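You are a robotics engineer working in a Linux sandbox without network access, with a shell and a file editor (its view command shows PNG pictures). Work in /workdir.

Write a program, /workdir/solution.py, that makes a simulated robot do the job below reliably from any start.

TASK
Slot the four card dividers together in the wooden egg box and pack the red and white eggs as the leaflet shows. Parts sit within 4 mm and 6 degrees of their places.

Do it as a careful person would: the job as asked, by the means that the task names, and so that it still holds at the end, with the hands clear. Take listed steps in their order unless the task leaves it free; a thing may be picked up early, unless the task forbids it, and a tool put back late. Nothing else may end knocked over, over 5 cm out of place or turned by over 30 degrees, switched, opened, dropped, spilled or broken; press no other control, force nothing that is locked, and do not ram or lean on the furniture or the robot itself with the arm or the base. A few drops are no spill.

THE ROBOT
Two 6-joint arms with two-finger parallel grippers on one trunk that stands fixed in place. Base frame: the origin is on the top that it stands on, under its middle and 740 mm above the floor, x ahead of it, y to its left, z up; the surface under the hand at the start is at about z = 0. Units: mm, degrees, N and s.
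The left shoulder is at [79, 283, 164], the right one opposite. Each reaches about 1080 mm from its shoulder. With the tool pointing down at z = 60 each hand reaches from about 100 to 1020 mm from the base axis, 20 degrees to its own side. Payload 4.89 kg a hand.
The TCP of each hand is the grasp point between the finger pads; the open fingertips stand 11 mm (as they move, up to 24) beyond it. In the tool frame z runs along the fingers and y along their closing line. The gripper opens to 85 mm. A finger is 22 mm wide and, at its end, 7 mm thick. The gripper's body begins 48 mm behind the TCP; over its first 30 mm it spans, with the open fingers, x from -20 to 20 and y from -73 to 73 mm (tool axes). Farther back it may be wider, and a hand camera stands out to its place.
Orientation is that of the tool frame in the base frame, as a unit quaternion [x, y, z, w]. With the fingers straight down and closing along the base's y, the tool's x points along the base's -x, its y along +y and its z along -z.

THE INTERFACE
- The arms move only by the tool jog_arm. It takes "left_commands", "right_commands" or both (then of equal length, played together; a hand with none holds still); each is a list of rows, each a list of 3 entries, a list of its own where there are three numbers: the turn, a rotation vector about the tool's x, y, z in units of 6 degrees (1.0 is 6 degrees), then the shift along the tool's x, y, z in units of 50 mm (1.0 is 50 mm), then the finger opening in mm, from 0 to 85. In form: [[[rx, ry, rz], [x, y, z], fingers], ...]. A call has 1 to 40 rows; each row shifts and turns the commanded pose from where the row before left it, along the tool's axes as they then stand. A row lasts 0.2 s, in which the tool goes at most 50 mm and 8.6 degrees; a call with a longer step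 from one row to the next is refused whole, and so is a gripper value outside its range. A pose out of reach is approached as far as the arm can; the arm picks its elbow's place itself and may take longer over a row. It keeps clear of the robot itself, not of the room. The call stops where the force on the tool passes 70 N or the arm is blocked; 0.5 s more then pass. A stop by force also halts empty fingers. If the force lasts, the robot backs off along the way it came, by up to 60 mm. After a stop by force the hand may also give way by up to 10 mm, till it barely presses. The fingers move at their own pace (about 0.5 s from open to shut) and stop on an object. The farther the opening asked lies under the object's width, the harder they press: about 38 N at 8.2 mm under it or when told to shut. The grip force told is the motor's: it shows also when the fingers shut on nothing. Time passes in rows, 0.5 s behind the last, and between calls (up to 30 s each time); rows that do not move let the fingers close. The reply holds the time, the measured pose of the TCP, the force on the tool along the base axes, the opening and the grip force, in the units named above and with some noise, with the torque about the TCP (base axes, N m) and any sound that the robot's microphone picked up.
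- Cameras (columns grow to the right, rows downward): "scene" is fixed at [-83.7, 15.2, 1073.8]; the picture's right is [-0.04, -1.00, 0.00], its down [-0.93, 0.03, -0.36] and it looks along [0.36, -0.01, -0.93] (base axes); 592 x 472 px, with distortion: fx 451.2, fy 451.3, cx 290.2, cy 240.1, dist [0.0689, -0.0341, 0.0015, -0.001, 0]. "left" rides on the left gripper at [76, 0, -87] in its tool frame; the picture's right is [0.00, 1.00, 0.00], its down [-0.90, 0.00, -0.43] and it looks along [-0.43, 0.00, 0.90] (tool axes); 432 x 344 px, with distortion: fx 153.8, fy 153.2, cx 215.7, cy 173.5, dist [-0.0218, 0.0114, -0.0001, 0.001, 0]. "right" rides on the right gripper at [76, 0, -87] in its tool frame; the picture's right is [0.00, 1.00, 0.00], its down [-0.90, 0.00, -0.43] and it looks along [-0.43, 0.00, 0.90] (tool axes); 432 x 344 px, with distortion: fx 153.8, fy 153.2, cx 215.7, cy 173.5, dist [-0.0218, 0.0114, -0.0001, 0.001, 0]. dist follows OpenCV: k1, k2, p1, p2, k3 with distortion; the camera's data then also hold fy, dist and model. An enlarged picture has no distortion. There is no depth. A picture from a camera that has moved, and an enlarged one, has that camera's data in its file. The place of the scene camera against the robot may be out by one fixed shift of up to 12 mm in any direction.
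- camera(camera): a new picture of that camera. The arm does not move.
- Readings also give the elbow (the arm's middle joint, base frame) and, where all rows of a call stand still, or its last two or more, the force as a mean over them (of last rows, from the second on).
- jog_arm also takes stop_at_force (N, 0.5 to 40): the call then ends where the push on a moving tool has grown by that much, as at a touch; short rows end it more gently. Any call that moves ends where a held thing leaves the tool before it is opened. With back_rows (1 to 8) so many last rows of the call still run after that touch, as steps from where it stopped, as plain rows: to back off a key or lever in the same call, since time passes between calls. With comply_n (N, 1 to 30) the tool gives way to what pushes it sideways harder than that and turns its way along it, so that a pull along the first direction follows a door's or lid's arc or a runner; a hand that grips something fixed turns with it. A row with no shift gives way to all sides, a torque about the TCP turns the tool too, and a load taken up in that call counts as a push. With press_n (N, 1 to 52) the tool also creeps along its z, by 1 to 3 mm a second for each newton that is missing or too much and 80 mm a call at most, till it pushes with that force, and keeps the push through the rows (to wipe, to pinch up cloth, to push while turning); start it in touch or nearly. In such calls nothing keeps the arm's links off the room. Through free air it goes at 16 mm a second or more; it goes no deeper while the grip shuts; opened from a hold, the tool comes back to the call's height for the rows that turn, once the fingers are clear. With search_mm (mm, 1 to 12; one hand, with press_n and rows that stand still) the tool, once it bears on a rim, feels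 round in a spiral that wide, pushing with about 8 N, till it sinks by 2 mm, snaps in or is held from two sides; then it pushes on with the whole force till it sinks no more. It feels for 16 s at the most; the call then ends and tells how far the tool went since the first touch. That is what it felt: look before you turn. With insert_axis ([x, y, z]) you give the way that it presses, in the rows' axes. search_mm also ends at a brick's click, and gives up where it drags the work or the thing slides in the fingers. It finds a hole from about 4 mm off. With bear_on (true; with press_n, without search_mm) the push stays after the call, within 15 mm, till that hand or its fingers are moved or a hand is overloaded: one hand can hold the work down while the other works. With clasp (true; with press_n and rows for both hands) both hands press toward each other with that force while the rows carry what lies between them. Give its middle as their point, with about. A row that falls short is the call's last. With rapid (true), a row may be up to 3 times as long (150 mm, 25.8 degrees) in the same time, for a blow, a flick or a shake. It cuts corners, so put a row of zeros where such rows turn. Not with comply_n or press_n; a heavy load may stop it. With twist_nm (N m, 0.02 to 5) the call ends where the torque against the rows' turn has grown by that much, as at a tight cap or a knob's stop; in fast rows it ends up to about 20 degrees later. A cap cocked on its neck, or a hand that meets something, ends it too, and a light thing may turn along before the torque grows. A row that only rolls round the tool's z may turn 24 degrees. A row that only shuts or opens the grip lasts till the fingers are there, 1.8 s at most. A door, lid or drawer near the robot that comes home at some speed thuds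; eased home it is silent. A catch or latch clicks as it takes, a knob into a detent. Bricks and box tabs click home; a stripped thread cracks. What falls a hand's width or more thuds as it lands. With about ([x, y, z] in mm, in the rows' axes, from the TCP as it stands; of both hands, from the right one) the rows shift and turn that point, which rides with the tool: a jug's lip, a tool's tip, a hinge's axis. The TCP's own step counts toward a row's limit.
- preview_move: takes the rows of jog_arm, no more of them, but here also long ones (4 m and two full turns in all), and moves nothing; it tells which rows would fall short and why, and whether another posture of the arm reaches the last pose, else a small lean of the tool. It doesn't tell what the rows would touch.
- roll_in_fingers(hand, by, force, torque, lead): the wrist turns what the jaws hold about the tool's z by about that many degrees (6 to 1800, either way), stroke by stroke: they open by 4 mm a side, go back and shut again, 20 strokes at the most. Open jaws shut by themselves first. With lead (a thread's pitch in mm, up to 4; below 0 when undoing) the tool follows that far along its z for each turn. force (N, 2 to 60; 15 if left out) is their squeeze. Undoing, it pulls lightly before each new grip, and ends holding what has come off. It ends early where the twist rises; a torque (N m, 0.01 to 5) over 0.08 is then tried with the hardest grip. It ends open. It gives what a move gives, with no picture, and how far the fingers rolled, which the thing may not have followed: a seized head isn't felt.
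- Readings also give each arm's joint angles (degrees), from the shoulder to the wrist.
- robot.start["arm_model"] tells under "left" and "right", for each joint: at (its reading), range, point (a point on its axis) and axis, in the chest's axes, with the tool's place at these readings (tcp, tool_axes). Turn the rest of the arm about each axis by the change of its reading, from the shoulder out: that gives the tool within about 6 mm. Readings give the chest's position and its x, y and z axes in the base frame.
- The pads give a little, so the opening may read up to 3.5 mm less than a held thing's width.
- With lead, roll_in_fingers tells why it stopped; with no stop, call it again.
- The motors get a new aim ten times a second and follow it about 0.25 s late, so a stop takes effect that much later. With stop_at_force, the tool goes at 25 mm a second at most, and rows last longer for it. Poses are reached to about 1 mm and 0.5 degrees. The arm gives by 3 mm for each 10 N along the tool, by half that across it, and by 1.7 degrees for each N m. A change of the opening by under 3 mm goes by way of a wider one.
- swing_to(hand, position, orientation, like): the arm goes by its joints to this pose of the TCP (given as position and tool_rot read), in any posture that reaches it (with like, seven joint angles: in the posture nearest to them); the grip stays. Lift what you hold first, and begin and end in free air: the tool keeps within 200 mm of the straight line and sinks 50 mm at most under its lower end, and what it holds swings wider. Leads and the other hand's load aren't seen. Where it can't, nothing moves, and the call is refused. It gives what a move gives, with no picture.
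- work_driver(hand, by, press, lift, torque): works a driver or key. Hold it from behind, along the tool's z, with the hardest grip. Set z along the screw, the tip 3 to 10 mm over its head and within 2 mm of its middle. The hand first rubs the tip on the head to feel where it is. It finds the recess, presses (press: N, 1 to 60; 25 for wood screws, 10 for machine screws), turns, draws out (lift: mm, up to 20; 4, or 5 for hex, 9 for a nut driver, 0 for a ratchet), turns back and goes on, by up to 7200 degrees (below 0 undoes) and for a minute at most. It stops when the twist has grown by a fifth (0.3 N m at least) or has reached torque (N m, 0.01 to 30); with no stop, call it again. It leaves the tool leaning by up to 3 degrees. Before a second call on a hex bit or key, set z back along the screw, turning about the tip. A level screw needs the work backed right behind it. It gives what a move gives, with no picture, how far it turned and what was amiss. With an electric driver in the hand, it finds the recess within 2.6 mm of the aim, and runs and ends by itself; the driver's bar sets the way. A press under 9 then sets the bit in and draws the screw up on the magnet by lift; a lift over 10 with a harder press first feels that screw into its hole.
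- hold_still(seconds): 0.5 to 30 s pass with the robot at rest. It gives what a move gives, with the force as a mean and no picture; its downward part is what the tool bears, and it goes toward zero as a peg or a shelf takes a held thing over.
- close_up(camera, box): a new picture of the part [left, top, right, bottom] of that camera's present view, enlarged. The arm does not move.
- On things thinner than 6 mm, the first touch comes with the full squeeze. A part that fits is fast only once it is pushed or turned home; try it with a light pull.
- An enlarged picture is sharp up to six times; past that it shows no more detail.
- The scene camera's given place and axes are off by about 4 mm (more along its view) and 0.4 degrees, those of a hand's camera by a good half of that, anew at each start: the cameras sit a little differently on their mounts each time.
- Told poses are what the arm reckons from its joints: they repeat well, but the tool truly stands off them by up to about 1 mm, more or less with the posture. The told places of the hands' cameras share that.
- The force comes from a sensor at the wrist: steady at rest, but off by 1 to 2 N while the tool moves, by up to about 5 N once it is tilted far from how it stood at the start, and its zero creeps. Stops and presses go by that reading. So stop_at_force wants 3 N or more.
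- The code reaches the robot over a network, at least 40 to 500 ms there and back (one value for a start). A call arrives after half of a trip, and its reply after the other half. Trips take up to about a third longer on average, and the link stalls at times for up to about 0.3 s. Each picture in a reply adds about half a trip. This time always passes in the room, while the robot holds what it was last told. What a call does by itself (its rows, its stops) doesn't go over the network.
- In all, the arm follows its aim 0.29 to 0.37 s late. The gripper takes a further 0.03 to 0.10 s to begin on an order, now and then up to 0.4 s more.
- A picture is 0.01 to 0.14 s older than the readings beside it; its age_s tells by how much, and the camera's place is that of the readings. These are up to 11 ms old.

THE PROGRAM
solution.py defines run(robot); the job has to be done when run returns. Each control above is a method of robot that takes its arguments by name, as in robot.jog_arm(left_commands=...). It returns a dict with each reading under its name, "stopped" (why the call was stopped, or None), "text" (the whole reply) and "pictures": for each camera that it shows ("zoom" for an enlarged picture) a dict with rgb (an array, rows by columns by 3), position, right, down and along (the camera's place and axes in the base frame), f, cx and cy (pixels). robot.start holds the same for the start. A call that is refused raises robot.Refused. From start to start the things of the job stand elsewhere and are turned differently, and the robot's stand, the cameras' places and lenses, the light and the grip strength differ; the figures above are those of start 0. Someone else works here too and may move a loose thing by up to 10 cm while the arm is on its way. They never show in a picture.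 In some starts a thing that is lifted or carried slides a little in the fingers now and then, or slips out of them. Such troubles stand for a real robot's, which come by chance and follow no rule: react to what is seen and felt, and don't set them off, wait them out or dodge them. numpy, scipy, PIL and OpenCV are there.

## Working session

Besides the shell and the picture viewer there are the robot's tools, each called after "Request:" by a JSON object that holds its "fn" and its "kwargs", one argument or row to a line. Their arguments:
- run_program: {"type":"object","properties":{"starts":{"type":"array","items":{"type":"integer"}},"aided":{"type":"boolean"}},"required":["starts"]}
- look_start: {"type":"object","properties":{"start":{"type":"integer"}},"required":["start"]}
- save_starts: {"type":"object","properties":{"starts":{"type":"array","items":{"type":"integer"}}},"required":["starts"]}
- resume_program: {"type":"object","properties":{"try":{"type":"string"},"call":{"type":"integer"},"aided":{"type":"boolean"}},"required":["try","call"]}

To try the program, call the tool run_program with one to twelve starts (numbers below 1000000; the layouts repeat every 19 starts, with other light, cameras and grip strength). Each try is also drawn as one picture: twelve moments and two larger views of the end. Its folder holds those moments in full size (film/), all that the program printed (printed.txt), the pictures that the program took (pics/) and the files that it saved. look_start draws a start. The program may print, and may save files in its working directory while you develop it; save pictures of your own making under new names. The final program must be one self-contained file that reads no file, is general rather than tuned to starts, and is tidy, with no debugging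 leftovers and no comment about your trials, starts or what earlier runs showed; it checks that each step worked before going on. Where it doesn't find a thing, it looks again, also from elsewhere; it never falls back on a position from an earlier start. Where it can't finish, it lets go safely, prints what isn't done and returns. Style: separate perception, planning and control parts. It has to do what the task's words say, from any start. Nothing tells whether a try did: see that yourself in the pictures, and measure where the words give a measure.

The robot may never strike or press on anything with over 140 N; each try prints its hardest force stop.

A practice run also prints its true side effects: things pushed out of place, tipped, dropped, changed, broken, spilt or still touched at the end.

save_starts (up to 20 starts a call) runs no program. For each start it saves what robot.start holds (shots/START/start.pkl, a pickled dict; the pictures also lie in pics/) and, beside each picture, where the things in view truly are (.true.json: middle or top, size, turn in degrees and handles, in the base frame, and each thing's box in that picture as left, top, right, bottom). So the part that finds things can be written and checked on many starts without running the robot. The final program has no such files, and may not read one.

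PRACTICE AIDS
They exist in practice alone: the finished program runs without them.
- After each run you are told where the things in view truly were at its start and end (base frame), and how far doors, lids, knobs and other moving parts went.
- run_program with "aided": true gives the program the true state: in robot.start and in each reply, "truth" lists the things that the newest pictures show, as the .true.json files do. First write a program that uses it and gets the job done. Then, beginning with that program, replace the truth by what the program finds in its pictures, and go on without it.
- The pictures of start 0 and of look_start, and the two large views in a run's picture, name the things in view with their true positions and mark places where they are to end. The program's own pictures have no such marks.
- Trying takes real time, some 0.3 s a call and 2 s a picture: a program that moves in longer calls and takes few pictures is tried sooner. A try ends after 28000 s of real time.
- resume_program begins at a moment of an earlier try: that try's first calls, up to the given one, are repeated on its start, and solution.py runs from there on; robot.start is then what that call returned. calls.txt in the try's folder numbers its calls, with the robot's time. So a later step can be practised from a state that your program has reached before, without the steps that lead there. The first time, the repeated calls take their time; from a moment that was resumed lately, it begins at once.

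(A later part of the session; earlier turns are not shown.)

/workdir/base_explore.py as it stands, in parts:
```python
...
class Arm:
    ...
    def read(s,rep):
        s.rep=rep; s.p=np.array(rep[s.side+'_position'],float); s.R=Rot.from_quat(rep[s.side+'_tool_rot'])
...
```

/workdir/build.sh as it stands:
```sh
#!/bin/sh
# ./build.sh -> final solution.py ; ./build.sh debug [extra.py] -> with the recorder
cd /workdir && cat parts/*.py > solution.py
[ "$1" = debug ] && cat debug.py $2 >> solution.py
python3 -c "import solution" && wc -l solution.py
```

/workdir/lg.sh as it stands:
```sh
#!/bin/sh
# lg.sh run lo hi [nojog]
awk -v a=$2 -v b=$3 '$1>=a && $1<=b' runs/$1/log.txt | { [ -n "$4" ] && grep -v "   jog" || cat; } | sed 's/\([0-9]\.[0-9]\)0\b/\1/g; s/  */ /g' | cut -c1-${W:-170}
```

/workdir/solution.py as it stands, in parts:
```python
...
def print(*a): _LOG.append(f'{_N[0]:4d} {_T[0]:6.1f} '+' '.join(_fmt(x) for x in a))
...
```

Request:
{"fn": "run_program", "kwargs": {
  "starts": [99,100,101,102,103,104,105,106,107,108,109,110]
}}

```text
start 99: the program ran to its end; ended at 532 s after 330 calls; force stops 0; side effects: none; picture: runs/024_start99/film.png
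truly, at the start (base frame, mm): wooden egg box middle [355.0, 93.0, 21.0], turned -111.0 degrees; card divider middle [233.0, 338.0, 22.0], turned -91.0 degrees; card divider middle [275.0, 337.0, 22.0], turned -91.0 degrees; card divider middle [317.0, 336.0, 22.0], turned -91.0 degrees; card divider middle [359.0, 336.0, 22.0], turned -91.0 degrees; red salted egg middle [143.0, 127.0, 29.0], turned 68.0 degrees; red salted egg middle [119.0, 38.0, 29.0], turned -118.0 degrees; red salted egg middle [136.0, -289.0, 29.0], turned 112.0 degrees; red salted egg middle [113.0, -94.0, 29.0], turned -116.0 degrees; red salted egg middle [451.0, -107.0, 29.0], turned -134.0 degrees; white boiled egg middle [144.0, -176.0, 29.0], turned 138.0 degrees; white boiled egg middle [280.0, -290.0, 29.0], turned -52.0 degrees; white boiled egg middle [344.0, -111.0, 33.0], turned -111.0 degrees; white boiled egg middle [460.0, -259.0, 29.0], turned -17.0 degrees; egg leaflet middle [612.0, 18.0, 133.0], turned -86.0 degrees; pulp egg tray middle [312.0, -155.0, 8.0], turned -90.0 degrees
truly, at the end (base frame, mm): wooden egg box middle [355.0, 93.0, 21.0], turned -111.0 degrees; card divider middle [331.0, 102.0, 28.0], turned -111.0 degrees; card divider middle [346.0, 69.0, 28.0], turned 159.0 degrees; card divider middle [380.0, 84.0, 28.0], turned -112.0 degrees; card divider middle [365.0, 117.0, 28.0], turned 158.0 degrees; red salted egg middle [421.0, 122.0, 43.0], turned -27.0 degrees; red salted egg middle [383.0, 26.0, 43.0], turned -180.0 degrees; red salted egg middle [288.0, 64.0, 43.0], turned 57.0 degrees; red salted egg middle [354.0, 94.0, 43.0], turned -170.0 degrees; red salted egg middle [326.0, 160.0, 43.0], turned -68.0 degrees; white boiled egg middle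 [403.0, 75.0, 43.0], turned 113.0 degrees; white boiled egg middle [336.0, 45.0, 43.0], turned -49.0 degrees; white boiled egg middle [307.0, 113.0, 43.0], turned -82.0 degrees; white boiled egg middle [374.0, 142.0, 43.0], turned 25.0 degrees; yellow t-shirt middle [343.0, -437.0, 32.0], its own corners (two of the hem, then the upper outer ends) [[347.0, -516.0, 1.0], [339.0, -444.0, 1.0], [441.0, -388.0, 1.0], [266.0, -492.0, 1.0]], the middle of its top edge [365.0, -353.0, 5.0], 21% lying open
 330  531.6 The dividers are slotted and the eggs packed. cpu 38 wall 702

start 100: the program ran to its end; ended at 690 s after 467 calls; force stops 0; side effects: none; picture: runs/024_start100/film.png
truly, at the start (base frame, mm): 
truly, at the end (base frame, mm): wooden egg box middle [392.0, -88.0, 21.0], turned 176.0 degrees; card divider middle [391.0, -115.0, 28.0], turned 176.0 degrees; card divider middle [419.0, -90.0, 28.0], turned -94.0 degrees; card divider middle [394.0, -63.0, 28.0], turned 176.0 degrees; card divider middle [367.0, -87.0, 28.0], turned -94.0 degrees; red salted egg middle [345.0, -34.0, 43.0], turned 63.0 degrees; red salted egg middle [441.0, -143.0, 43.0], turned 106.0 degrees; red salted egg middle [447.0, -40.0, 43.0], turned -31.0 degrees; red salted egg middle [393.0, -89.0, 43.0], turned 74.0 degrees; red salted egg middle [339.0, -136.0, 43.0], turned 16.0 degrees; white boiled egg middle [444.0, -91.0, 43.0], turned 148.0 degrees; white boiled egg middle [396.0, -37.0, 43.0], turned 149.0 degrees; white boiled egg middle [390.0, -140.0, 43.0], turned -142.0 degrees; white boiled egg middle [341.0, -85.0, 43.0], turned 1.0 degrees; yellow t-shirt middle [343.0, -637.0, 32.0], its own corners (two of the hem, then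 the upper outer ends) [[348.0, -716.0, 1.0], [339.0, -644.0, 1.0], [441.0, -587.0, 1.0], [266.0, -692.0, 1.0]], the middle of its top edge [365.0, -553.0, 5.0], 21% lying open
 222  297.6 Looking again: an egg isn't where it was.
 467  690.2 The dividers are slotted and the eggs packed. cpu 70 wall 938

start 101: the program ran to its end; ended at 762 s after 428 calls; force stops 0; side effects: none; picture: runs/024_start101/film.png
truly, at the start (base frame, mm): wooden egg box middle [333.0, 68.0, 21.0], turned 172.0 degrees; card divider middle [189.0, 275.0, 22.0], turned -90.0 degrees; card divider middle [231.0, 275.0, 22.0], turned -90.0 degrees; card divider middle [273.0, 275.0, 22.0], turned -90.0 degrees; card divider middle [315.0, 275.0, 22.0], turned -90.0 degrees; red salted egg middle [59.0, -200.0, 20.0], turned -162.0 degrees; red salted egg middle [218.0, -389.0, 21.0], turned 128.0 degrees; red salted egg middle [72.0, -127.0, 29.0], turned -114.0 degrees; red salted egg middle [102.0, -23.0, 29.0], turned 16.0 degrees; red salted egg middle [302.0, -73.0, 29.0], turned -103.0 degrees; white boiled egg middle [308.0, -356.0, 29.0], turned 170.0 degrees; white boiled egg middle [435.0, -225.0, 29.0], turned -17.0 degrees; white boiled egg middle [417.0, -106.0, 29.0], turned -41.0 degrees; egg leaflet middle [569.0, 36.0, 133.0], turned -90.0 degrees; pulp egg tray middle [262.0, -205.0, 8.0], turned -90.0 degrees
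truly, at the end (base frame, mm): wooden egg box middle [304.0, 77.0, 21.0], turned 172.0 degrees; card divider middle [301.0, 50.0, 28.0], turned 172.0 degrees; card divider middle [331.0, 72.0, 28.0], turned -98.0 degrees; card divider middle [308.0, 102.0, 28.0], turned 172.0 degrees; card divider middle [279.0, 80.0, 28.0], turned -98.0 degrees; red salted egg middle [305.0, 76.0, 43.0], turned 163.0 degrees; red salted egg middle [245.0, 32.0, 43.0], turned -26.0 degrees; red salted egg middle [362.0, 121.0, 43.0], turned -68.0 degrees; red salted egg middle [349.0, 18.0, 43.0], turned -52.0 degrees; red salted egg middle [261.0, 135.0, 43.0], turned 30.0 degrees; white boiled egg middle [311.0, 128.0, 43.0], turned 121.0 degrees; white boiled egg middle [296.0, 25.0, 43.0], turned 79.0 degrees; white boiled egg middle [254.0, 84.0, 43.0], turned 80.0 degrees; white boiled egg middle [356.0, 69.0, 43.0], turned -76.0 degrees; yellow t-shirt middle [293.0, -487.0, 32.0], its own corners (two of the hem, then the upper outer ends) [[297.0, -566.0, 1.0], [289.0, -494.0, 1.0], [391.0, -438.0, 1.0], [216.0, -542.0, 1.0]], the middle of its top edge [315.0, -403.0, 5.0], 21% lying open
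  25   38.6 Looking again: the box didn't stay put while it was measured.
 428  761.5 The dividers are slotted and the eggs packed. cpu 55 wall 976

start 102: the program ran to its end; ended at 548 s after 383 calls; force stops 0; side effects: none; picture: runs/024_start102/film.png
truly, at the start (base frame, mm): 
truly, at the end (base frame, mm): wooden egg box middle [285.0, 113.0, 21.0], turned -87.0 degrees; card divider middle [259.0, 112.0, 28.0], turned -87.0 degrees; card divider middle [287.0, 88.0, 28.0], turned -177.0 degrees; card divider middle [311.0, 115.0, 28.0], turned -87.0 degrees; card divider middle [283.0, 139.0, 28.0], turned -177.0 degrees; red salted egg middle [231.0, 162.0, 43.0], turned -18.0 degrees; red salted egg middle [334.0, 167.0, 43.0], turned -100.0 degrees; red salted egg middle [338.0, 64.0, 43.0], turned -139.0 degrees; red salted egg middle [235.0, 59.0, 43.0], turned 30.0 degrees; red salted egg middle [284.0, 112.0, 43.0], turned -96.0 degrees; white boiled egg middle [283.0, 165.0, 43.0], turned 128.0 degrees; white boiled egg middle [337.0, 116.0, 43.0], turned 127.0 degrees; white boiled egg middle [233.0, 110.0, 43.0], turned 83.0 degrees; white boiled egg middle [287.0, 61.0, 43.0], turned -57.0 degrees; yellow t-shirt middle [343.0, -437.0, 31.0], its own corners (two of the hem, then the upper outer ends) [[347.0, -516.0, 1.0], [339.0, -444.0, 1.0], [441.0, -388.0, 1.0], [266.0, -492.0, 1.0]], the middle of its top edge [365.0, -353.0, 5.0], 20% lying open; divider block middle [300.0, 338.0, 8.0], turned -85.0 degrees
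 344  502.4 !! (right hand out of reach, approached as far as the arm can: row 10 (row 10: the arm would meet the robot's body; short by 5.0 mm an)
 346  505.4 Looking again: the fingers didn't get there.
 383  548.3 The dividers are slotted and the eggs packed. cpu 47 wall 774

start 103: the program ran to its end; ended at 507 s after 358 calls; force stops 0; side effects: none; picture: runs/024_start103/film.png
truly, at the start (base frame, mm): 
truly, at the end (base frame, mm): 
 358  506.8 The dividers are slotted and the eggs packed. cpu 43 wall 674

start 104: the program ran to its end; ended at 546 s after 366 calls; force stops 0; side effects: none; picture: runs/024_start104/film.png
truly, at the start (base frame, mm): 
truly, at the end (base frame, mm): 
 366  546.0 The dividers are slotted and the eggs packed. cpu 49 wall 715

start 105: the program ran to its end; ended at 570 s after 348 calls; force stops 0; side effects: none; picture: runs/024_start105/film.png
truly, at the start (base frame, mm): 
truly, at the end (base frame, mm): wooden egg box middle [209.0, -5.0, 21.0], turned 58.0 degrees; card divider middle [187.0, 9.0, 28.0], turned -122.0 degrees; card divider middle [223.0, 17.0, 28.0], turned -32.0 degrees; card divider middle [231.0, -18.0, 28.0], turned -122.0 degrees; card divider middle [195.0, -27.0, 28.0], turned 148.0 degrees; red salted egg middle [210.0, -5.0, 43.0], turned -175.0 degrees; red salted egg middle [280.0, 11.0, 43.0], turned 13.0 degrees; red salted egg middle [226.0, -76.0, 43.0], turned -163.0 degrees; red salted egg middle [194.0, 67.0, 43.0], turned 93.0 degrees; red salted egg middle [139.0, -21.0, 43.0], turned -94.0 degrees; white boiled egg middle [236.0, 39.0, 43.0], turned -71.0 degrees; white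 boiled egg middle [165.0, 23.0, 43.0], turned 101.0 degrees; white boiled egg middle [253.0, -32.0, 43.0], turned -119.0 degrees; white boiled egg middle [183.0, -48.0, 43.0], turned -142.0 degrees; yellow t-shirt middle [293.0, -537.0, 32.0], its own corners (two of the hem, then the upper outer ends) [[297.0, -616.0, 1.0], [289.0, -544.0, 1.0], [391.0, -488.0, 1.0], [216.0, -592.0, 1.0]], the middle of its top edge [315.0, -453.0, 5.0], 21% lying open
 348  570.0 The dividers are slotted and the eggs packed. cpu 44 wall 735

start 106: the program ran to its end; ended at 687 s after 415 calls; force stops 0; side effects: none; picture: runs/024_start106/film.png
truly, at the start (base frame, mm): wooden egg box middle [301.0, 102.0, 21.0], turned -87.0 degrees; card divider middle [241.0, 340.0, 22.0], turned -97.0 degrees; card divider middle [282.0, 335.0, 22.0], turned -97.0 degrees; card divider middle [324.0, 330.0, 22.0], turned -97.0 degrees; card divider middle [366.0, 324.0, 22.0], turned -97.0 degrees; red salted egg middle [154.0, -152.0, 29.0], turned 112.0 degrees; red salted egg middle [248.0, -137.0, 33.0], turned 91.0 degrees; red salted egg middle [463.0, -70.0, 20.0], turned 98.0 degrees; red salted egg middle [123.0, -13.0, 29.0], turned 14.0 degrees; red salted egg middle [126.0, 162.0, 29.0], turned -95.0 degrees; white boiled egg middle [184.0, -278.0, 29.0], turned -4.0 degrees; white boiled egg middle [313.0, -287.0, 29.0], turned -76.0 degrees; white boiled egg middle [387.0, -300.0, 29.0], turned 174.0 degrees; white boiled egg middle [526.0, -263.0, 29.0], turned -111.0 degrees; egg leaflet middle [598.0, 36.0, 133.0], turned -92.0 degrees; pulp egg tray middle [318.0, -135.0, 8.0], turned -89.0 degrees
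truly, at the end (base frame, mm): 
 232  365.8 !! (stopped in row 13 (right hand): the held thing left the tool; the commanded pose is now the measured one)
 233  367.1 Looking again: the right hand has lost what it held.
 415  687.4 The dividers are slotted and the eggs packed. cpu 76 wall 937

start 107: the program ran to its end; ended at 612 s after 396 calls; force stops 0; side effects: none; picture: runs/024_start107/film.png
truly, at the start (base frame, mm): wooden egg box middle [302.0, 90.0, 21.0], turned -90.0 degrees; card divider middle [244.0, 317.0, 22.0], turned -76.0 degrees; card divider middle [285.0, 327.0, 22.0], turned -76.0 degrees; card divider middle [326.0, 337.0, 22.0], turned -76.0 degrees; card divider middle [367.0, 346.0, 22.0], turned -76.0 degrees; red salted egg middle [171.0, -78.0, 29.0], turned -21.0 degrees; red salted egg middle [246.0, -326.0, 29.0], turned -94.0 degrees; red salted egg middle [164.0, 35.0, 29.0], turned 53.0 degrees; red salted egg middle [481.0, -219.0, 21.0], turned 73.0 degrees; red salted egg middle [418.0, -11.0, 20.0], turned -179.0 degrees; white boiled egg middle [540.0, -136.0, 29.0], turned -36.0 degrees; white boiled egg middle [447.0, 28.0, 29.0], turned 82.0 degrees; white boiled egg middle [162.0, -148.0, 29.0], turned 83.0 degrees; white boiled egg middle [563.0, -293.0, 29.0], turned -26.0 degrees; egg leaflet middle [608.0, 189.0, 133.0], turned -94.0 degrees; divider block middle [305.0, 332.0, 8.0], turned -76.0 degrees
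truly, at the end (base frame, mm): wooden egg box middle [302.0, 90.0, 21.0], turned -90.0 degrees; card divider middle [277.0, 90.0, 28.0], turned -90.0 degrees; card divider middle [303.0, 64.0, 28.0], turned -180.0 degrees; card divider middle [329.0, 90.0, 28.0], turned -90.0 degrees; card divider middle [303.0, 116.0, 28.0], turned -180.0 degrees; red salted egg middle [251.0, 141.0, 43.0], turned 26.0 degrees; red salted egg middle [303.0, 90.0, 43.0], turned -13.0 degrees; red salted egg middle [355.0, 141.0, 43.0], turned 117.0 degrees; red salted egg middle [251.0, 38.0, 43.0], turned -31.0 degrees; red salted egg middle [353.0, 39.0, 43.0], turned -57.0 degrees; white boiled egg middle [302.0, 37.0, 43.0], turned -71.0 degrees; white boiled egg middle [251.0, 90.0, 43.0], turned 115.0 degrees; white boiled egg middle [302.0, 143.0, 43.0], turned 134.0 degrees; white boiled egg middle [354.0, 90.0, 43.0], turned 81.0 degrees; egg leaflet middle [608.0, 189.0, 133.0], turned -94.0 degrees; yellow t-shirt middle [343.0, -437.0, 32.0], its own corners (two of the hem, then the upper outer ends) [[347.0, -516.0, 1.0], [339.0, -444.0, 1.0], [441.0, -388.0, 1.0], [266.0, -492.0, 1.0]], the middle of its top edge [365.0, -353.0, 5.0], 21% lying open
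 396  612.1 The dividers are slotted and the eggs packed. cpu 57 wall 798

start 108: the program ran to its end; ended at 542 s after 353 calls; force stops 0; side effects: none; picture: runs/024_start108/film.png
truly, at the start (base frame, mm): 
truly, at the end (base frame, mm): wooden egg box middle [302.0, 90.0, 21.0], turned -90.0 degrees; card divider middle [276.0, 90.0, 28.0], turned -90.0 degrees; card divider middle [302.0, 64.0, 28.0], turned -180.0 degrees; card divider middle [328.0, 90.0, 28.0], turned -90.0 degrees; card divider middle [302.0, 116.0, 28.0], turned 180.0 degrees; red salted egg middle [303.0, 90.0, 43.0], turned -153.0 degrees; red salted egg middle [354.0, 142.0, 43.0], turned 153.0 degrees; red salted egg middle [353.0, 38.0, 43.0], turned -100.0 degrees; red salted egg middle [251.0, 142.0, 43.0], turned -100.0 degrees; red salted egg middle [250.0, 38.0, 43.0], turned -162.0 degrees; white boiled egg middle [302.0, 38.0, 43.0], turned 153.0 degrees; white boiled egg middle [303.0, 142.0, 43.0], turned -45.0 degrees; white boiled egg middle [354.0, 90.0, 43.0], turned 21.0 degrees; white boiled egg middle [250.0, 90.0, 43.0], turned -175.0 degrees; yellow t-shirt middle [342.0, -437.0, 31.0], its own corners (two of the hem, then the upper outer ends) [[347.0, -516.0, 1.0], [339.0, -444.0, 1.0], [441.0, -388.0, 1.0], [266.0, -492.0, 1.0]], the middle of its top edge [366.0, -353.0, 5.0], 21% lying open
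 353  541.8 The dividers are slotted and the eggs packed. cpu 42 wall 766

start 109: the program ran to its end; ended at 598 s after 412 calls; force stops 0; side effects: none; picture: runs/024_start109/film.png
truly, at the start (base frame, mm): 
truly, at the end (base frame, mm): 
 412  597.8 The dividers are slotted and the eggs packed. cpu 54 wall 830

start 110: the program ran to its end; ended at 586 s after 373 calls; force stops 0; side effects: none; picture: runs/024_start110/film.png
truly, at the start (base frame, mm): 
truly, at the end (base frame, mm): 
 373  586.3 The dividers are slotted and the eggs packed. cpu 44 wall 779
```

```bash
cd /workdir; python3 t3.py 024 | head -1; W=100 ./lg.sh 024_start101 1 26 | grep -v "leaflet" | head -22; cat > ends.py <<'E'
import cv2,numpy as np,sys
ims=[cv2.imread(f'runs/{sys.argv[1]}_start{n}/film.png')[610:910,150:510].copy() for n in sys.argv[2:]]
for im,n in zip(ims,sys.argv[2:]): cv2.putText(im,n,(3,18),0,0.6,(255,255,255),2)
ims+=[ims[0]*0]*(-len(ims)%3)
cv2.imwrite('tmp/o.png',np.vstack([np.hstack(ims[i:i+3]) for i in range(0,len(ims),3)]))
E
python3 ends.py 024 103 104 106 109 110
```

```text
024 placed [0.8 1.4 1.5 2.7] final [0.8 1.3 1.6 2.6] z [-0.4  0.4  1.3  2.2  3.3]
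 1 2.1 jog l 6 (540.5, 149.3, 439.6) F (-0.7, 0.6, -1.0) M (-0.06, -0.1, -0.01) 85.1 0.0 
 2 4.5 jog r 7 (557.4, -265.4, 439.9) F (-0.4, 0.4, -0.7) M (-0.06, -0.07, -0.01) 85.1 0.1 
 4 8.0 jog r 10 (340.5, -170.4, 440.0) F (0.0, -0.4, 0.6) M (0.06, 0.0, -0.02) 85.1 0.0 
 5 8.0 search_box => <[329.6 64.2 0. ] y-9.0>
 7 12.3 jog l 9 (340.5, 200.0, 439.4) F (0.4, 0.5, -0.2) M (-0.04, 0.06, 0.0) 85.1 0.1 
 8 12.3 search_box => <[331.5 65.1 0. ] y-7.0>
 10 12.3 # calibrate left
 12 21.3 jog l 18 (331.8, 65.5, 264.4) F (-0.1, 0.7, -0.1) M (-0.1, -0.01, 0.0) 85.1 0.1 
 13 21.3 fit_box => <[329.9 68.6 0.4] y-7.9>
 15 24.9 jog l 8 (331.7, 65.2, 114.3) F (-0.2, 0.5, 0.3) M (-0.07, -0.02, 0.02) 85.1 0.0 
 16 24.9 fit_box => None
 18 30.0 jog l 15 (331.9, 65.3, 115.0) F (0.0, -0.1, 0.0) M (0.02, -0.01, 0.01) 85.1 0.1 
 19 30.0 fit_box => None
 21 34.9 jog l 15 (332.0, 65.2, 114.8) F (-0.4, 0.2, 0.0) M (-0.01, -0.07, 0.0) 85.1 0.1 
 22 34.9 fit_box => None
 24 38.6 jog l 8 (331.7, 65.4, 264.7) F (-0.4, -0.1, -0.4) M (0.01, -0.05, -0.01) 85.1 0.0 
 25 38.6 fit_box => None
 25 38.6 Looking again: the box didn't stay put while it was measured.
```

View /workdir/tmp/o.png

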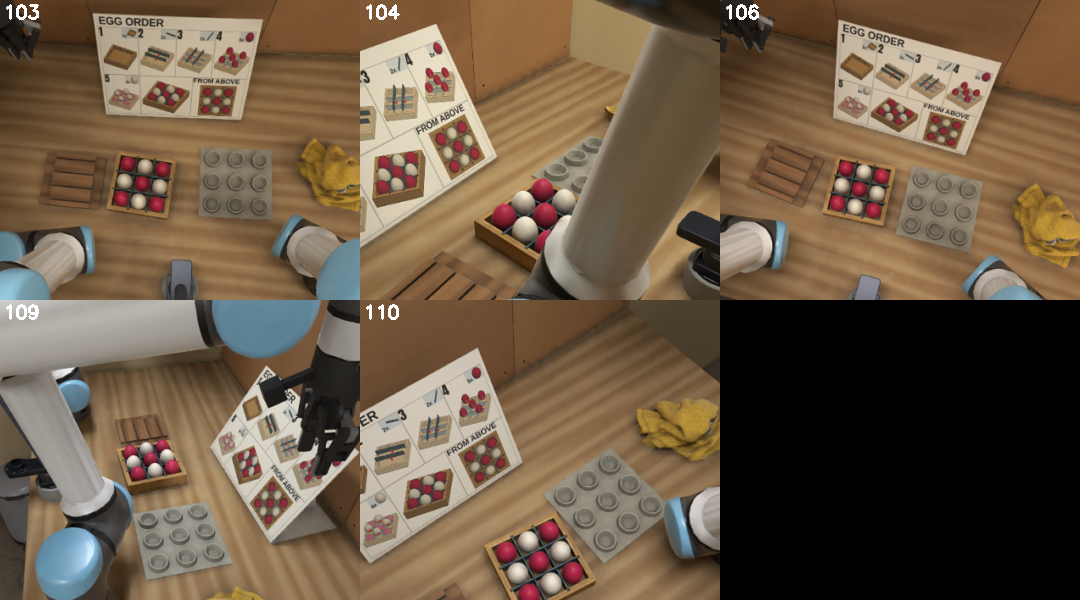

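```bash
cd /workdir && ./build.sh; awk 'length>120' solution.py | wc -l; grep -n "open(\|pickle\|truth\|print(" solution.py; python3 -m pyflakes solution.py 2>&1 | head; python3 - <<'E'
import ast,re
s=open('solution.py').read(); t=ast.parse(s)
names=[n.name for n in ast.walk(t) if isinstance(n,(ast.FunctionDef,ast.ClassDef))]+[x.id for n in t.body if isinstance(n,ast.Assign) for tg in n.targets for x in ast.walk(tg) if isinstance(x,ast.Name)]
print('unused:',[n for n in names if len(re.findall(r'\b'+n+r'\b',s))<2])
E
grep -n -i "#.*\(trial\|start \|run \|earlier\|debug\|todo\)" solution.py; tail -8 solution.py
```

```text
2598 solution.py
0
2333:                print(f"Looking again: {setback}.")
2591:                    print(f"While clearing away, {setback}.")
2598:    print("The dividers are slotted and the eggs packed." if done else f"Not done: {job.scene.left_to_do()}.")
python3.13: No module named pyflakes
unused: ['run', '__matmul__', '__iter__', '__getitem__']
                    print(f"While clearing away, {setback}.")


def run(robot):
    job = Job(robot)
    done = job.work()
    job.clear_away()
    print("The dividers are slotted and the eggs packed." if done else f"Not done: {job.scene.left_to_do()}.")
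```

Request:
{"fn": "run_program", "kwargs": {
  "starts": [2001,2002,2003,2004,2005,2006,2007,2008,2009,2010,2011,2012]
}}

```text
start 2001: the program ran to its end; ended at 637 s after 442 calls; force stops 0; side effects: none; picture: runs/025_start2001/film.png
truly, at the start (base frame, mm): wooden egg box middle [333.0, 68.0, 21.0], turned 172.0 degrees; card divider middle [189.0, 275.0, 22.0], turned -90.0 degrees; card divider middle [231.0, 275.0, 22.0], turned -90.0 degrees; card divider middle [273.0, 275.0, 22.0], turned -90.0 degrees; card divider middle [315.0, 275.0, 22.0], turned -90.0 degrees; red salted egg middle [59.0, -200.0, 20.0], turned -162.0 degrees; red salted egg middle [218.0, -389.0, 21.0], turned 128.0 degrees; red salted egg middle [72.0, -127.0, 29.0], turned -114.0 degrees; red salted egg middle [102.0, -23.0, 29.0], turned 16.0 degrees; red salted egg middle [302.0, -73.0, 29.0], turned -103.0 degrees; white boiled egg middle [308.0, -356.0, 29.0], turned 170.0 degrees; white boiled egg middle [115.0, -246.0, 20.0], turned -5.0 degrees; white boiled egg middle [435.0, -225.0, 29.0], turned -17.0 degrees; white boiled egg middle [417.0, -106.0, 29.0], turned -41.0 degrees; egg leaflet middle [569.0, 36.0, 133.0], turned -90.0 degrees; yellow t-shirt middle [293.0, -487.0, 32.0], its own corners (two of the hem, then the upper outer ends) [[298.0, -566.0, 1.0], [289.0, -494.0, 1.0], [391.0, -437.0, 1.0], [216.0, -542.0, 1.0]], the middle of its top edge [315.0, -403.0, 5.0], 21% lying open
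truly, at the end (base frame, mm): 
Looking again: the card doesn't enter its grooves.
The dividers are slotted and the eggs packed.

start 2002: the program ran to its end; ended at 611 s after 369 calls; force stops 0; side effects: none; picture: runs/025_start2002/film.png
truly, at the start (base frame, mm): 
truly, at the end (base frame, mm): wooden egg box middle [285.0, 113.0, 21.0], turned -87.0 degrees; card divider middle [259.0, 111.0, 28.0], turned -87.0 degrees; card divider middle [286.0, 87.0, 28.0], turned -177.0 degrees; card divider middle [311.0, 114.0, 28.0], turned -87.0 degrees; card divider middle [283.0, 138.0, 28.0], turned -177.0 degrees; red salted egg middle [231.0, 162.0, 43.0], turned -4.0 degrees; red salted egg middle [334.0, 167.0, 43.0], turned -97.0 degrees; red salted egg middle [337.0, 65.0, 43.0], turned -140.0 degrees; red salted egg middle [236.0, 59.0, 43.0], turned 138.0 degrees; red salted egg middle [285.0, 113.0, 43.0], turned -98.0 degrees; white boiled egg middle [336.0, 116.0, 43.0], turned -70.0 degrees; white boiled egg middle [283.0, 166.0, 43.0], turned 92.0 degrees; white boiled egg middle [233.0, 111.0, 43.0], turned 83.0 degrees; white boiled egg middle [286.0, 62.0, 43.0], turned -57.0 degrees; yellow t-shirt middle [343.0, -440.0, 30.0], its own corners (two of the hem, then the upper outer ends) [[347.0, -516.0, 1.0], [339.0, -444.0, 1.0], [441.0, -387.0, 1.0], [266.0, -492.0, 1.0]], the middle of its top edge [365.0, -353.0, 5.0], 21% lying open; divider block middle [299.0, 338.0, 8.0], turned -85.0 degrees
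The dividers are slotted and the eggs packed.

start 2003: the program ran to its end; ended at 610 s after 384 calls; force stops 0; side effects: none; picture: runs/025_start2003/film.png
truly, at the start (base frame, mm): 
truly, at the end (base frame, mm): wooden egg box middle [286.0, 122.0, 21.0], turned 174.0 degrees; card divider middle [283.0, 96.0, 28.0], turned 174.0 degrees; card divider middle [312.0, 120.0, 28.0], turned -96.0 degrees; card divider middle [289.0, 148.0, 28.0], turned 174.0 degrees; card divider middle [260.0, 125.0, 28.0], turned -97.0 degrees; red salted egg middle [240.0, 179.0, 43.0], turned -173.0 degrees; red salted egg middle [343.0, 169.0, 43.0], turned -141.0 degrees; red salted egg middle [228.0, 77.0, 43.0], turned 116.0 degrees; red salted egg middle [331.0, 65.0, 43.0], turned -120.0 degrees; red salted egg middle [287.0, 122.0, 43.0], turned -91.0 degrees; white boiled egg middle [280.0, 70.0, 43.0], turned 3.0 degrees; white boiled egg middle [339.0, 117.0, 43.0], turned -35.0 degrees; white boiled egg middle [235.0, 127.0, 43.0], turned -28.0 degrees; white boiled egg middle [293.0, 174.0, 43.0], turned 147.0 degrees; yellow t-shirt middle [343.0, -437.0, 32.0], its own corners (two of the hem, then the upper outer ends) [[347.0, -516.0, 1.0], [339.0, -444.0, 1.0], [441.0, -388.0, 1.0], [266.0, -492.0, 1.0]], the middle of its top edge [365.0, -353.0, 5.0], 21% lying open
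Looking again: the left hand has lost what it held.
The dividers are slotted and the eggs packed.

start 2004: the program ran to its end; ended at 643 s after 372 calls; force stops 0; side effects: none; picture: runs/025_start2004/film.png
truly, at the start (base frame, mm): 
truly, at the end (base frame, mm): 
Looking again: an egg isn't where it was.
The dividers are slotted and the eggs packed.

start 2005: the program ran to its end; ended at 667 s after 419 calls; force stops 0; side effects: none; picture: runs/025_start2005/film.png
truly, at the start (base frame, mm): 
truly, at the end (base frame, mm): wooden egg box middle [209.0, -5.0, 21.0], turned 58.0 degrees; card divider middle [187.0, 9.0, 28.0], turned -122.0 degrees; card divider middle [223.0, 17.0, 28.0], turned -32.0 degrees; card divider middle [231.0, -19.0, 28.0], turned -122.0 degrees; card divider middle [195.0, -27.0, 28.0], turned 148.0 degrees; red salted egg middle [279.0, 11.0, 43.0], turned -59.0 degrees; red salted egg middle [210.0, -3.0, 43.0], turned 144.0 degrees; red salted egg middle [225.0, -77.0, 43.0], turned -117.0 degrees; red salted egg middle [138.0, -22.0, 43.0], turned -111.0 degrees; red salted egg middle [192.0, 67.0, 43.0], turned 140.0 degrees; white boiled egg middle [236.0, 39.0, 43.0], turned -87.0 degrees; white boiled egg middle [165.0, 22.0, 43.0], turned 94.0 degrees; white boiled egg middle [253.0, -33.0, 43.0], turned -56.0 degrees; white boiled egg middle [180.0, -49.0, 43.0], turned 162.0 degrees; yellow t-shirt middle [293.0, -537.0, 32.0], its own corners (two of the hem, then the upper outer ends) [[298.0, -616.0, 1.0], [289.0, -544.0, 1.0], [391.0, -487.0, 1.0], [216.0, -592.0, 1.0]], the middle of its top edge [315.0, -453.0, 5.0], 21% lying open
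Looking again: the left hand has lost what it held.
Looking again: the right hand has lost what it held.
The dividers are slotted and the eggs packed.

start 2006: the program ran to its end; ended at 679 s after 462 calls; force stops 0; side effects: none; picture: runs/025_start2006/film.png
truly, at the start (base frame, mm): wooden egg box middle [301.0, 102.0, 21.0], turned -87.0 degrees; card divider middle [241.0, 340.0, 22.0], turned -97.0 degrees; card divider middle [282.0, 335.0, 22.0], turned -97.0 degrees; card divider middle [324.0, 330.0, 22.0], turned -97.0 degrees; card divider middle [366.0, 324.0, 22.0], turned -97.0 degrees; red salted egg middle [154.0, -152.0, 29.0], turned 112.0 degrees; red salted egg middle [248.0, -137.0, 33.0], turned 91.0 degrees; red salted egg middle [463.0, -70.0, 20.0], turned 98.0 degrees; red salted egg middle [123.0, -13.0, 29.0], turned 14.0 degrees; red salted egg middle [126.0, 162.0, 29.0], turned -95.0 degrees; white boiled egg middle [184.0, -278.0, 29.0], turned -4.0 degrees; white boiled egg middle [313.0, -287.0, 29.0], turned -76.0 degrees; white boiled egg middle [387.0, -300.0, 29.0], turned 174.0 degrees; white boiled egg middle [526.0, -263.0, 29.0], turned -111.0 degrees; egg leaflet middle [598.0, 36.0, 133.0], turned -92.0 degrees; divider block middle [303.0, 332.0, 8.0], turned -97.0 degrees
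truly, at the end (base frame, mm): 
Looking again: the right hand has lost what it held.
Looking again: the right hand has lost what it held.
The dividers are slotted and the eggs packed.

start 2007: the program ran to its end; ended at 599 s after 405 calls; force stops 0; side effects: none; picture: runs/025_start2007/film.png
truly, at the start (base frame, mm): wooden egg box middle [302.0, 90.0, 21.0], turned -90.0 degrees; card divider middle [244.0, 317.0, 22.0], turned -76.0 degrees; card divider middle [285.0, 327.0, 22.0], turned -76.0 degrees; card divider middle [326.0, 337.0, 22.0], turned -76.0 degrees; card divider middle [367.0, 346.0, 22.0], turned -76.0 degrees; red salted egg middle [171.0, -78.0, 29.0], turned -21.0 degrees; red salted egg middle [246.0, -326.0, 29.0], turned -94.0 degrees; red salted egg middle [164.0, 35.0, 29.0], turned 53.0 degrees; red salted egg middle [481.0, -219.0, 21.0], turned 73.0 degrees; red salted egg middle [418.0, -11.0, 20.0], turned -179.0 degrees; white boiled egg middle [540.0, -136.0, 29.0], turned -36.0 degrees; white boiled egg middle [447.0, 28.0, 29.0], turned 82.0 degrees; white boiled egg middle [162.0, -148.0, 29.0], turned 83.0 degrees; white boiled egg middle [563.0, -293.0, 29.0], turned -26.0 degrees; egg leaflet middle [608.0, 189.0, 133.0], turned -94.0 degrees; pulp egg tray middle [312.0, -155.0, 8.0], turned -90.0 degrees
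truly, at the end (base frame, mm): wooden egg box middle [302.0, 90.0, 21.0], turned -90.0 degrees; card divider middle [276.0, 90.0, 28.0], turned -90.0 degrees; card divider middle [302.0, 64.0, 28.0], turned -180.0 degrees; card divider middle [328.0, 90.0, 28.0], turned -90.0 degrees; card divider middle [302.0, 116.0, 28.0], turned 180.0 degrees; red salted egg middle [353.0, 142.0, 43.0], turned -64.0 degrees; red salted egg middle [251.0, 142.0, 43.0], turned 11.0 degrees; red salted egg middle [354.0, 38.0, 43.0], turned -38.0 degrees; red salted egg middle [251.0, 39.0, 43.0], turned -172.0 degrees; red salted egg middle [302.0, 90.0, 43.0], turned -27.0 degrees; white boiled egg middle [302.0, 142.0, 43.0], turned 80.0 degrees; white boiled egg middle [250.0, 89.0, 43.0], turned 81.0 degrees; white boiled egg middle [354.0, 90.0, 43.0], turned 78.0 degrees; white boiled egg middle [303.0, 39.0, 43.0], turned -107.0 degrees; egg leaflet middle [608.0, 189.0, 133.0], turned -94.0 degrees; yellow t-shirt middle [343.0, -437.0, 32.0], its own corners (two of the hem, then the upper outer ends) [[347.0, -516.0, 1.0], [339.0, -444.0, 1.0], [441.0, -388.0, 1.0], [266.0, -492.0, 1.0]], the middle of its top edge [365.0, -353.0, 5.0], 21% lying open
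The dividers are slotted and the eggs packed.

start 2008: the program ran to its end; ended at 528 s after 361 calls; force stops 0; side effects: none; picture: runs/025_start2008/film.png
truly, at the start (base frame, mm): 
truly, at the end (base frame, mm): wooden egg box middle [302.0, 90.0, 21.0], turned -90.0 degrees; card divider middle [276.0, 90.0, 28.0], turned -90.0 degrees; card divider middle [302.0, 64.0, 28.0], turned -180.0 degrees; card divider middle [328.0, 91.0, 28.0], turned -90.0 degrees; card divider middle [303.0, 116.0, 28.0], turned -180.0 degrees; red salted egg middle [303.0, 89.0, 43.0], turned -153.0 degrees; red salted egg middle [353.0, 142.0, 43.0], turned 103.0 degrees; red salted egg middle [354.0, 38.0, 43.0], turned -99.0 degrees; red salted egg middle [251.0, 142.0, 43.0], turned 153.0 degrees; red salted egg middle [251.0, 38.0, 43.0], turned 169.0 degrees; white boiled egg middle [355.0, 90.0, 43.0], turned 89.0 degrees; white boiled egg middle [302.0, 142.0, 43.0], turned 5.0 degrees; white boiled egg middle [302.0, 38.0, 43.0], turned -6.0 degrees; white boiled egg middle [251.0, 90.0, 43.0], turned -172.0 degrees; yellow t-shirt middle [343.0, -437.0, 31.0], its own corners (two of the hem, then the upper outer ends) [[348.0, -516.0, 1.0], [339.0, -444.0, 1.0], [441.0, -387.0, 1.0], [266.0, -492.0, 1.0]], the middle of its top edge [367.0, -353.0, 5.0], 21% lying open
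The dividers are slotted and the eggs packed.

start 2009: the program ran to its end; ended at 657 s after 400 calls; force stops 0; side effects: none; picture: runs/025_start2009/film.png
truly, at the start (base frame, mm): 
truly, at the end (base frame, mm): 
The dividers are slotted and the eggs packed.

start 2010: the program ran to its end; ended at 580 s after 373 calls; force stops 0; side effects: none; picture: runs/025_start2010/film.png
truly, at the start (base frame, mm): 
truly, at the end (base frame, mm): wooden egg box middle [285.0, -28.0, 21.0], turned 170.0 degrees; card divider middle [281.0, -54.0, 28.0], turned 170.0 degrees; card divider middle [260.0, -24.0, 28.0], turned -100.0 degrees; card divider middle [291.0, -3.0, 28.0], turned 170.0 degrees; card divider middle [311.0, -33.0, 28.0], turned -101.0 degrees; red salted egg middle [285.0, -28.0, 43.0], turned 176.0 degrees; red salted egg middle [225.0, -69.0, 43.0], turned 172.0 degrees; red salted egg middle [326.0, -88.0, 43.0], turned 36.0 degrees; red salted egg middle [345.0, 13.0, 43.0], turned -115.0 degrees; red salted egg middle [245.0, 32.0, 43.0], turned -137.0 degrees; white boiled egg middle [295.0, 23.0, 43.0], turned -94.0 degrees; white boiled egg middle [276.0, -79.0, 43.0], turned -21.0 degrees; white boiled egg middle [336.0, -37.0, 43.0], turned -20.0 degrees; white boiled egg middle [236.0, -18.0, 43.0], turned 53.0 degrees; yellow t-shirt middle [343.0, -537.0, 32.0], its own corners (two of the hem, then the upper outer ends) [[348.0, -616.0, 1.0], [339.0, -544.0, 1.0], [441.0, -487.0, 1.0], [266.0, -592.0, 1.0]], the middle of its top edge [365.0, -453.0, 5.0], 21% lying open
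The dividers are slotted and the eggs packed.

start 2011: the program ran to its end; ended at 687 s after 423 calls; force stops 0; side effects: none; picture: runs/025_start2011/film.png
truly, at the start (base frame, mm): wooden egg box middle [281.0, 27.0, 21.0], turned -90.0 degrees; card divider middle [187.0, 275.0, 22.0], turned -90.0 degrees; card divider middle [229.0, 275.0, 22.0], turned -90.0 degrees; card divider middle [271.0, 275.0, 22.0], turned -90.0 degrees; card divider middle [313.0, 275.0, 22.0], turned -90.0 degrees; red salted egg middle [401.0, -194.0, 29.0], turned 66.0 degrees; red salted egg middle [401.0, -300.0, 29.0], turned 114.0 degrees; red salted egg middle [226.0, -388.0, 29.0], turned -124.0 degrees; red salted egg middle [126.0, -134.0, 29.0], turned 151.0 degrees; red salted egg middle [418.0, -1.0, 29.0], turned 67.0 degrees; white boiled egg middle [89.0, 16.0, 29.0], turned -141.0 degrees; white boiled egg middle [330.0, -134.0, 33.0], turned -92.0 degrees; white boiled egg middle [332.0, -275.0, 33.0], turned 90.0 degrees; egg leaflet middle [566.0, 64.0, 133.0], turned -88.0 degrees; pulp egg tray middle [262.0, -205.0, 8.0], turned -90.0 degrees; divider block middle [250.0, 275.0, 8.0], turned -90.0 degrees
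truly, at the end (base frame, mm): wooden egg box middle [281.0, 27.0, 21.0], turned -90.0 degrees; card divider middle [256.0, 27.0, 28.0], turned -90.0 degrees; card divider middle [282.0, 1.0, 28.0], turned -180.0 degrees; card divider middle [307.0, 28.0, 28.0], turned -90.0 degrees; card divider middle [282.0, 53.0, 28.0], turned -180.0 degrees; red salted egg middle [231.0, 79.0, 43.0], turned 179.0 degrees; red salted egg middle [280.0, 29.0, 43.0], turned 124.0 degrees; red salted egg middle [334.0, -24.0, 43.0], turned -42.0 degrees; red salted egg middle [333.0, 79.0, 43.0], turned 80.0 degrees; red salted egg middle [228.0, -25.0, 43.0], turned 18.0 degrees; white boiled egg middle [333.0, 28.0, 43.0], turned 155.0 degrees; white boiled egg middle [282.0, -24.0, 43.0], turned 146.0 degrees; white boiled egg middle [230.0, 27.0, 43.0], turned -86.0 degrees; white boiled egg middle [281.0, 80.0, 43.0], turned -178.0 degrees; yellow t-shirt middle [292.0, -487.0, 31.0], its own corners (two of the hem, then the upper outer ends) [[297.0, -566.0, 1.0], [289.0, -494.0, 1.0], [391.0, -438.0, 1.0], [216.0, -542.0, 1.0]], the middle of its top edge [315.0, -403.0, 5.0], 21% lying open
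Looking again: an egg isn't where it was.
Looking again: the spot for the egg can't be reached.
Looking again: the spot for the egg can't be reached.
Looking again: the right hand has no clear way.
The dividers are slotted and the eggs packed.

start 2012: the program ran to its end; ended at 655 s after 360 calls; force stops 0; side effects: none; picture: runs/025_start2012/film.png
truly, at the start (base frame, mm): 
truly, at the end (base frame, mm): wooden egg box middle [249.0, 7.0, 21.0], turned -1.0 degrees; card divider middle [249.0, -19.0, 28.0], turned 179.0 degrees; card divider middle [223.0, 8.0, 28.0], turned -91.0 degrees; card divider middle [250.0, 33.0, 28.0], turned 179.0 degrees; card divider middle [275.0, 6.0, 28.0], turned -91.0 degrees; red salted egg middle [197.0, -44.0, 43.0], turned 174.0 degrees; red salted egg middle [250.0, 7.0, 43.0], turned 58.0 degrees; red salted egg middle [302.0, 57.0, 43.0], turned -56.0 degrees; red salted egg middle [199.0, 59.0, 43.0], turned -11.0 degrees; red salted egg middle [300.0, -46.0, 43.0], turned -120.0 degrees; white boiled egg middle [302.0, 6.0, 43.0], turned -60.0 degrees; white boiled egg middle [251.0, 59.0, 43.0], turned 117.0 degrees; white boiled egg middle [248.0, -45.0, 43.0], turned -133.0 degrees; white boiled egg middle [198.0, 8.0, 43.0], turned 142.0 degrees; yellow t-shirt middle [343.0, -537.0, 32.0], its own corners (two of the hem, then the upper outer ends) [[347.0, -616.0, 1.0], [339.0, -544.0, 1.0], [441.0, -488.0, 1.0], [266.0, -592.0, 1.0]], the middle of its top edge [365.0, -453.0, 5.0], 21% lying open
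The dividers are slotted and the eggs packed.
```

```bash
cd /workdir; cp solution.py tmp/final_025.py; cat > t1.py <<'E'
import cv2,numpy as np,glob
rows=[]
for n in (2001,2004,2006,2009):
    fs=sorted(glob.glob(f'runs/025_start{n}/pics/*.png')); print(n,len(fs),fs[-2:])
    im=cv2.imread(f'runs/025_start{n}/film.png')[600:,69:571].copy(); cv2.putText(im,str(n),(3,18),0,0.6,(255,255,255),2); rows.append(im)
cv2.imwrite('tmp/o.png',np.vstack([np.hstack(rows[:2]),np.hstack(rows[2:])]))
E
python3 t1.py; sed -n 100,104p runs/025_start2001/calls.txt | cut -c1-250
```

```text
2001 137 ['runs/025_start2001/pics/487_zoom.png', 'runs/025_start2001/pics/488_zoom.png']
2004 115 ['runs/025_start2004/pics/417_zoom.png', 'runs/025_start2004/pics/418_zoom.png']
2006 139 ['runs/025_start2006/pics/508_zoom.png', 'runs/025_start2006/pics/509_zoom.png']
2009 114 ['runs/025_start2009/pics/444_zoom.png', 'runs/025_start2009/pics/445_zoom.png']
100 102.5 s jog_arm
101 104.3 s jog_arm
102 104.3 s close_up
103 105.5 s jog_arm
104 107.0 s jog_arm
```

View /workdir/tmp/o.png

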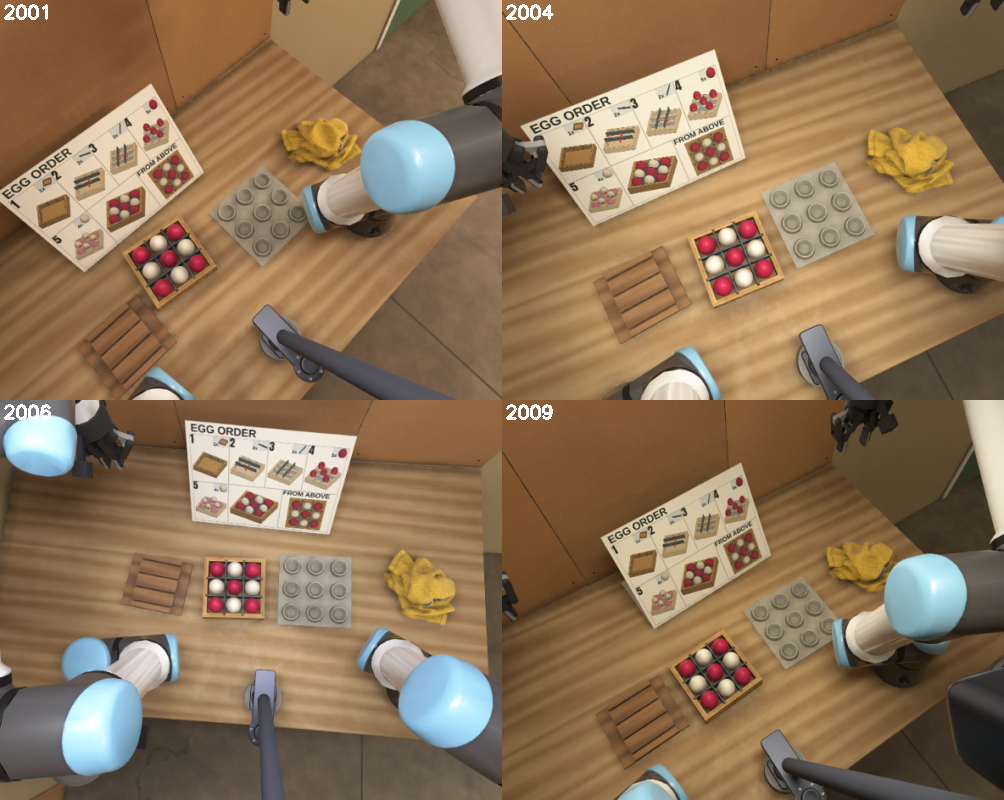

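```bash
cd /workdir && ./build.sh debug; ls runs/025_start2001/pics/*.png | sed 's/.*\///; s/_zoom.png//' | sed -n 28,56p | tr '\n' ' '
```

```text
2671 solution.py
064 065 066 070_left.png 071 072 073 074 075 076 077 078 079 080 081 082 086 087 088 089 093 103 104 108 113 118 123 127 132 
```

Request:
{"fn": "run_program", "kwargs": {
  "starts": [2001,2011]
}}

```text
start 2001: the program ran to its end; ended at 593 s after 396 calls; force stops 0; side effects: none; picture: runs/026_start2001/film.png
truly, at the start (base frame, mm): wooden egg box middle [333.0, 68.0, 21.0], turned 172.0 degrees; card divider middle [189.0, 275.0, 22.0], turned -90.0 degrees; card divider middle [231.0, 275.0, 22.0], turned -90.0 degrees; card divider middle [273.0, 275.0, 22.0], turned -90.0 degrees; card divider middle [315.0, 275.0, 22.0], turned -90.0 degrees; red salted egg middle [59.0, -200.0, 20.0], turned -162.0 degrees; red salted egg middle [218.0, -389.0, 21.0], turned 128.0 degrees; red salted egg middle [72.0, -127.0, 29.0], turned -114.0 degrees; red salted egg middle [102.0, -23.0, 29.0], turned 16.0 degrees; red salted egg middle [302.0, -73.0, 29.0], turned -103.0 degrees; white boiled egg middle [308.0, -356.0, 29.0], turned 170.0 degrees; white boiled egg middle [115.0, -246.0, 20.0], turned -5.0 degrees; white boiled egg middle [435.0, -225.0, 29.0], turned -17.0 degrees; white boiled egg middle [417.0, -106.0, 29.0], turned -41.0 degrees; egg leaflet middle [569.0, 36.0, 133.0], turned -90.0 degrees; yellow t-shirt middle [293.0, -487.0, 32.0], its own corners (two of the hem, then the upper outer ends) [[298.0, -566.0, 1.0], [289.0, -494.0, 1.0], [391.0, -437.0, 1.0], [216.0, -542.0, 1.0]], the middle of its top edge [315.0, -403.0, 5.0], 21% lying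 open
truly, at the end (base frame, mm): 
 396  592.9 The dividers are slotted and the eggs packed. cpu 56 wall 689

start 2011: the program ran to its end; ended at 555 s after 349 calls; force stops 0; side effects: none; picture: runs/026_start2011/film.png
truly, at the start (base frame, mm): wooden egg box middle [281.0, 27.0, 21.0], turned -90.0 degrees; card divider middle [187.0, 275.0, 22.0], turned -90.0 degrees; card divider middle [229.0, 275.0, 22.0], turned -90.0 degrees; card divider middle [271.0, 275.0, 22.0], turned -90.0 degrees; card divider middle [313.0, 275.0, 22.0], turned -90.0 degrees; red salted egg middle [401.0, -194.0, 29.0], turned 66.0 degrees; red salted egg middle [401.0, -300.0, 29.0], turned 114.0 degrees; red salted egg middle [226.0, -388.0, 29.0], turned -124.0 degrees; red salted egg middle [126.0, -134.0, 29.0], turned 151.0 degrees; red salted egg middle [418.0, -1.0, 29.0], turned 67.0 degrees; white boiled egg middle [89.0, 16.0, 29.0], turned -141.0 degrees; white boiled egg middle [330.0, -134.0, 33.0], turned -92.0 degrees; white boiled egg middle [332.0, -275.0, 33.0], turned 90.0 degrees; egg leaflet middle [566.0, 64.0, 133.0], turned -88.0 degrees; pulp egg tray middle [262.0, -205.0, 8.0], turned -90.0 degrees; divider block middle [250.0, 275.0, 8.0], turned -90.0 degrees
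truly, at the end (base frame, mm): wooden egg box middle [282.0, 27.0, 21.0], turned -90.0 degrees; card divider middle [256.0, 27.0, 28.0], turned -90.0 degrees; card divider middle [282.0, 1.0, 28.0], turned -180.0 degrees; card divider middle [308.0, 27.0, 28.0], turned -90.0 degrees; card divider middle [282.0, 53.0, 28.0], turned -180.0 degrees; red salted egg middle [231.0, 79.0, 43.0], turned 127.0 degrees; red salted egg middle [281.0, 28.0, 43.0], turned 123.0 degrees; red salted egg middle [333.0, -24.0, 43.0], turned -39.0 degrees; red salted egg middle [333.0, 79.0, 43.0], turned 84.0 degrees; red salted egg middle [229.0, -24.0, 43.0], turned 76.0 degrees; white boiled egg middle [334.0, 27.0, 43.0], turned 161.0 degrees; white boiled egg middle [281.0, -25.0, 43.0], turned -159.0 degrees; white boiled egg middle [281.0, 79.0, 43.0], turned -100.0 degrees; white boiled egg middle [230.0, 27.0, 43.0], turned -139.0 degrees; yellow t-shirt middle [292.0, -487.0, 31.0], its own corners (two of the hem, then the upper outer ends) [[297.0, -566.0, 1.0], [289.0, -494.0, 1.0], [391.0, -438.0, 1.0], [216.0, -542.0, 1.0]], the middle of its top edge [315.0, -403.0, 5.0], 21% lying open
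 349  554.9 The dividers are slotted and the eggs packed. cpu 44 wall 604
```

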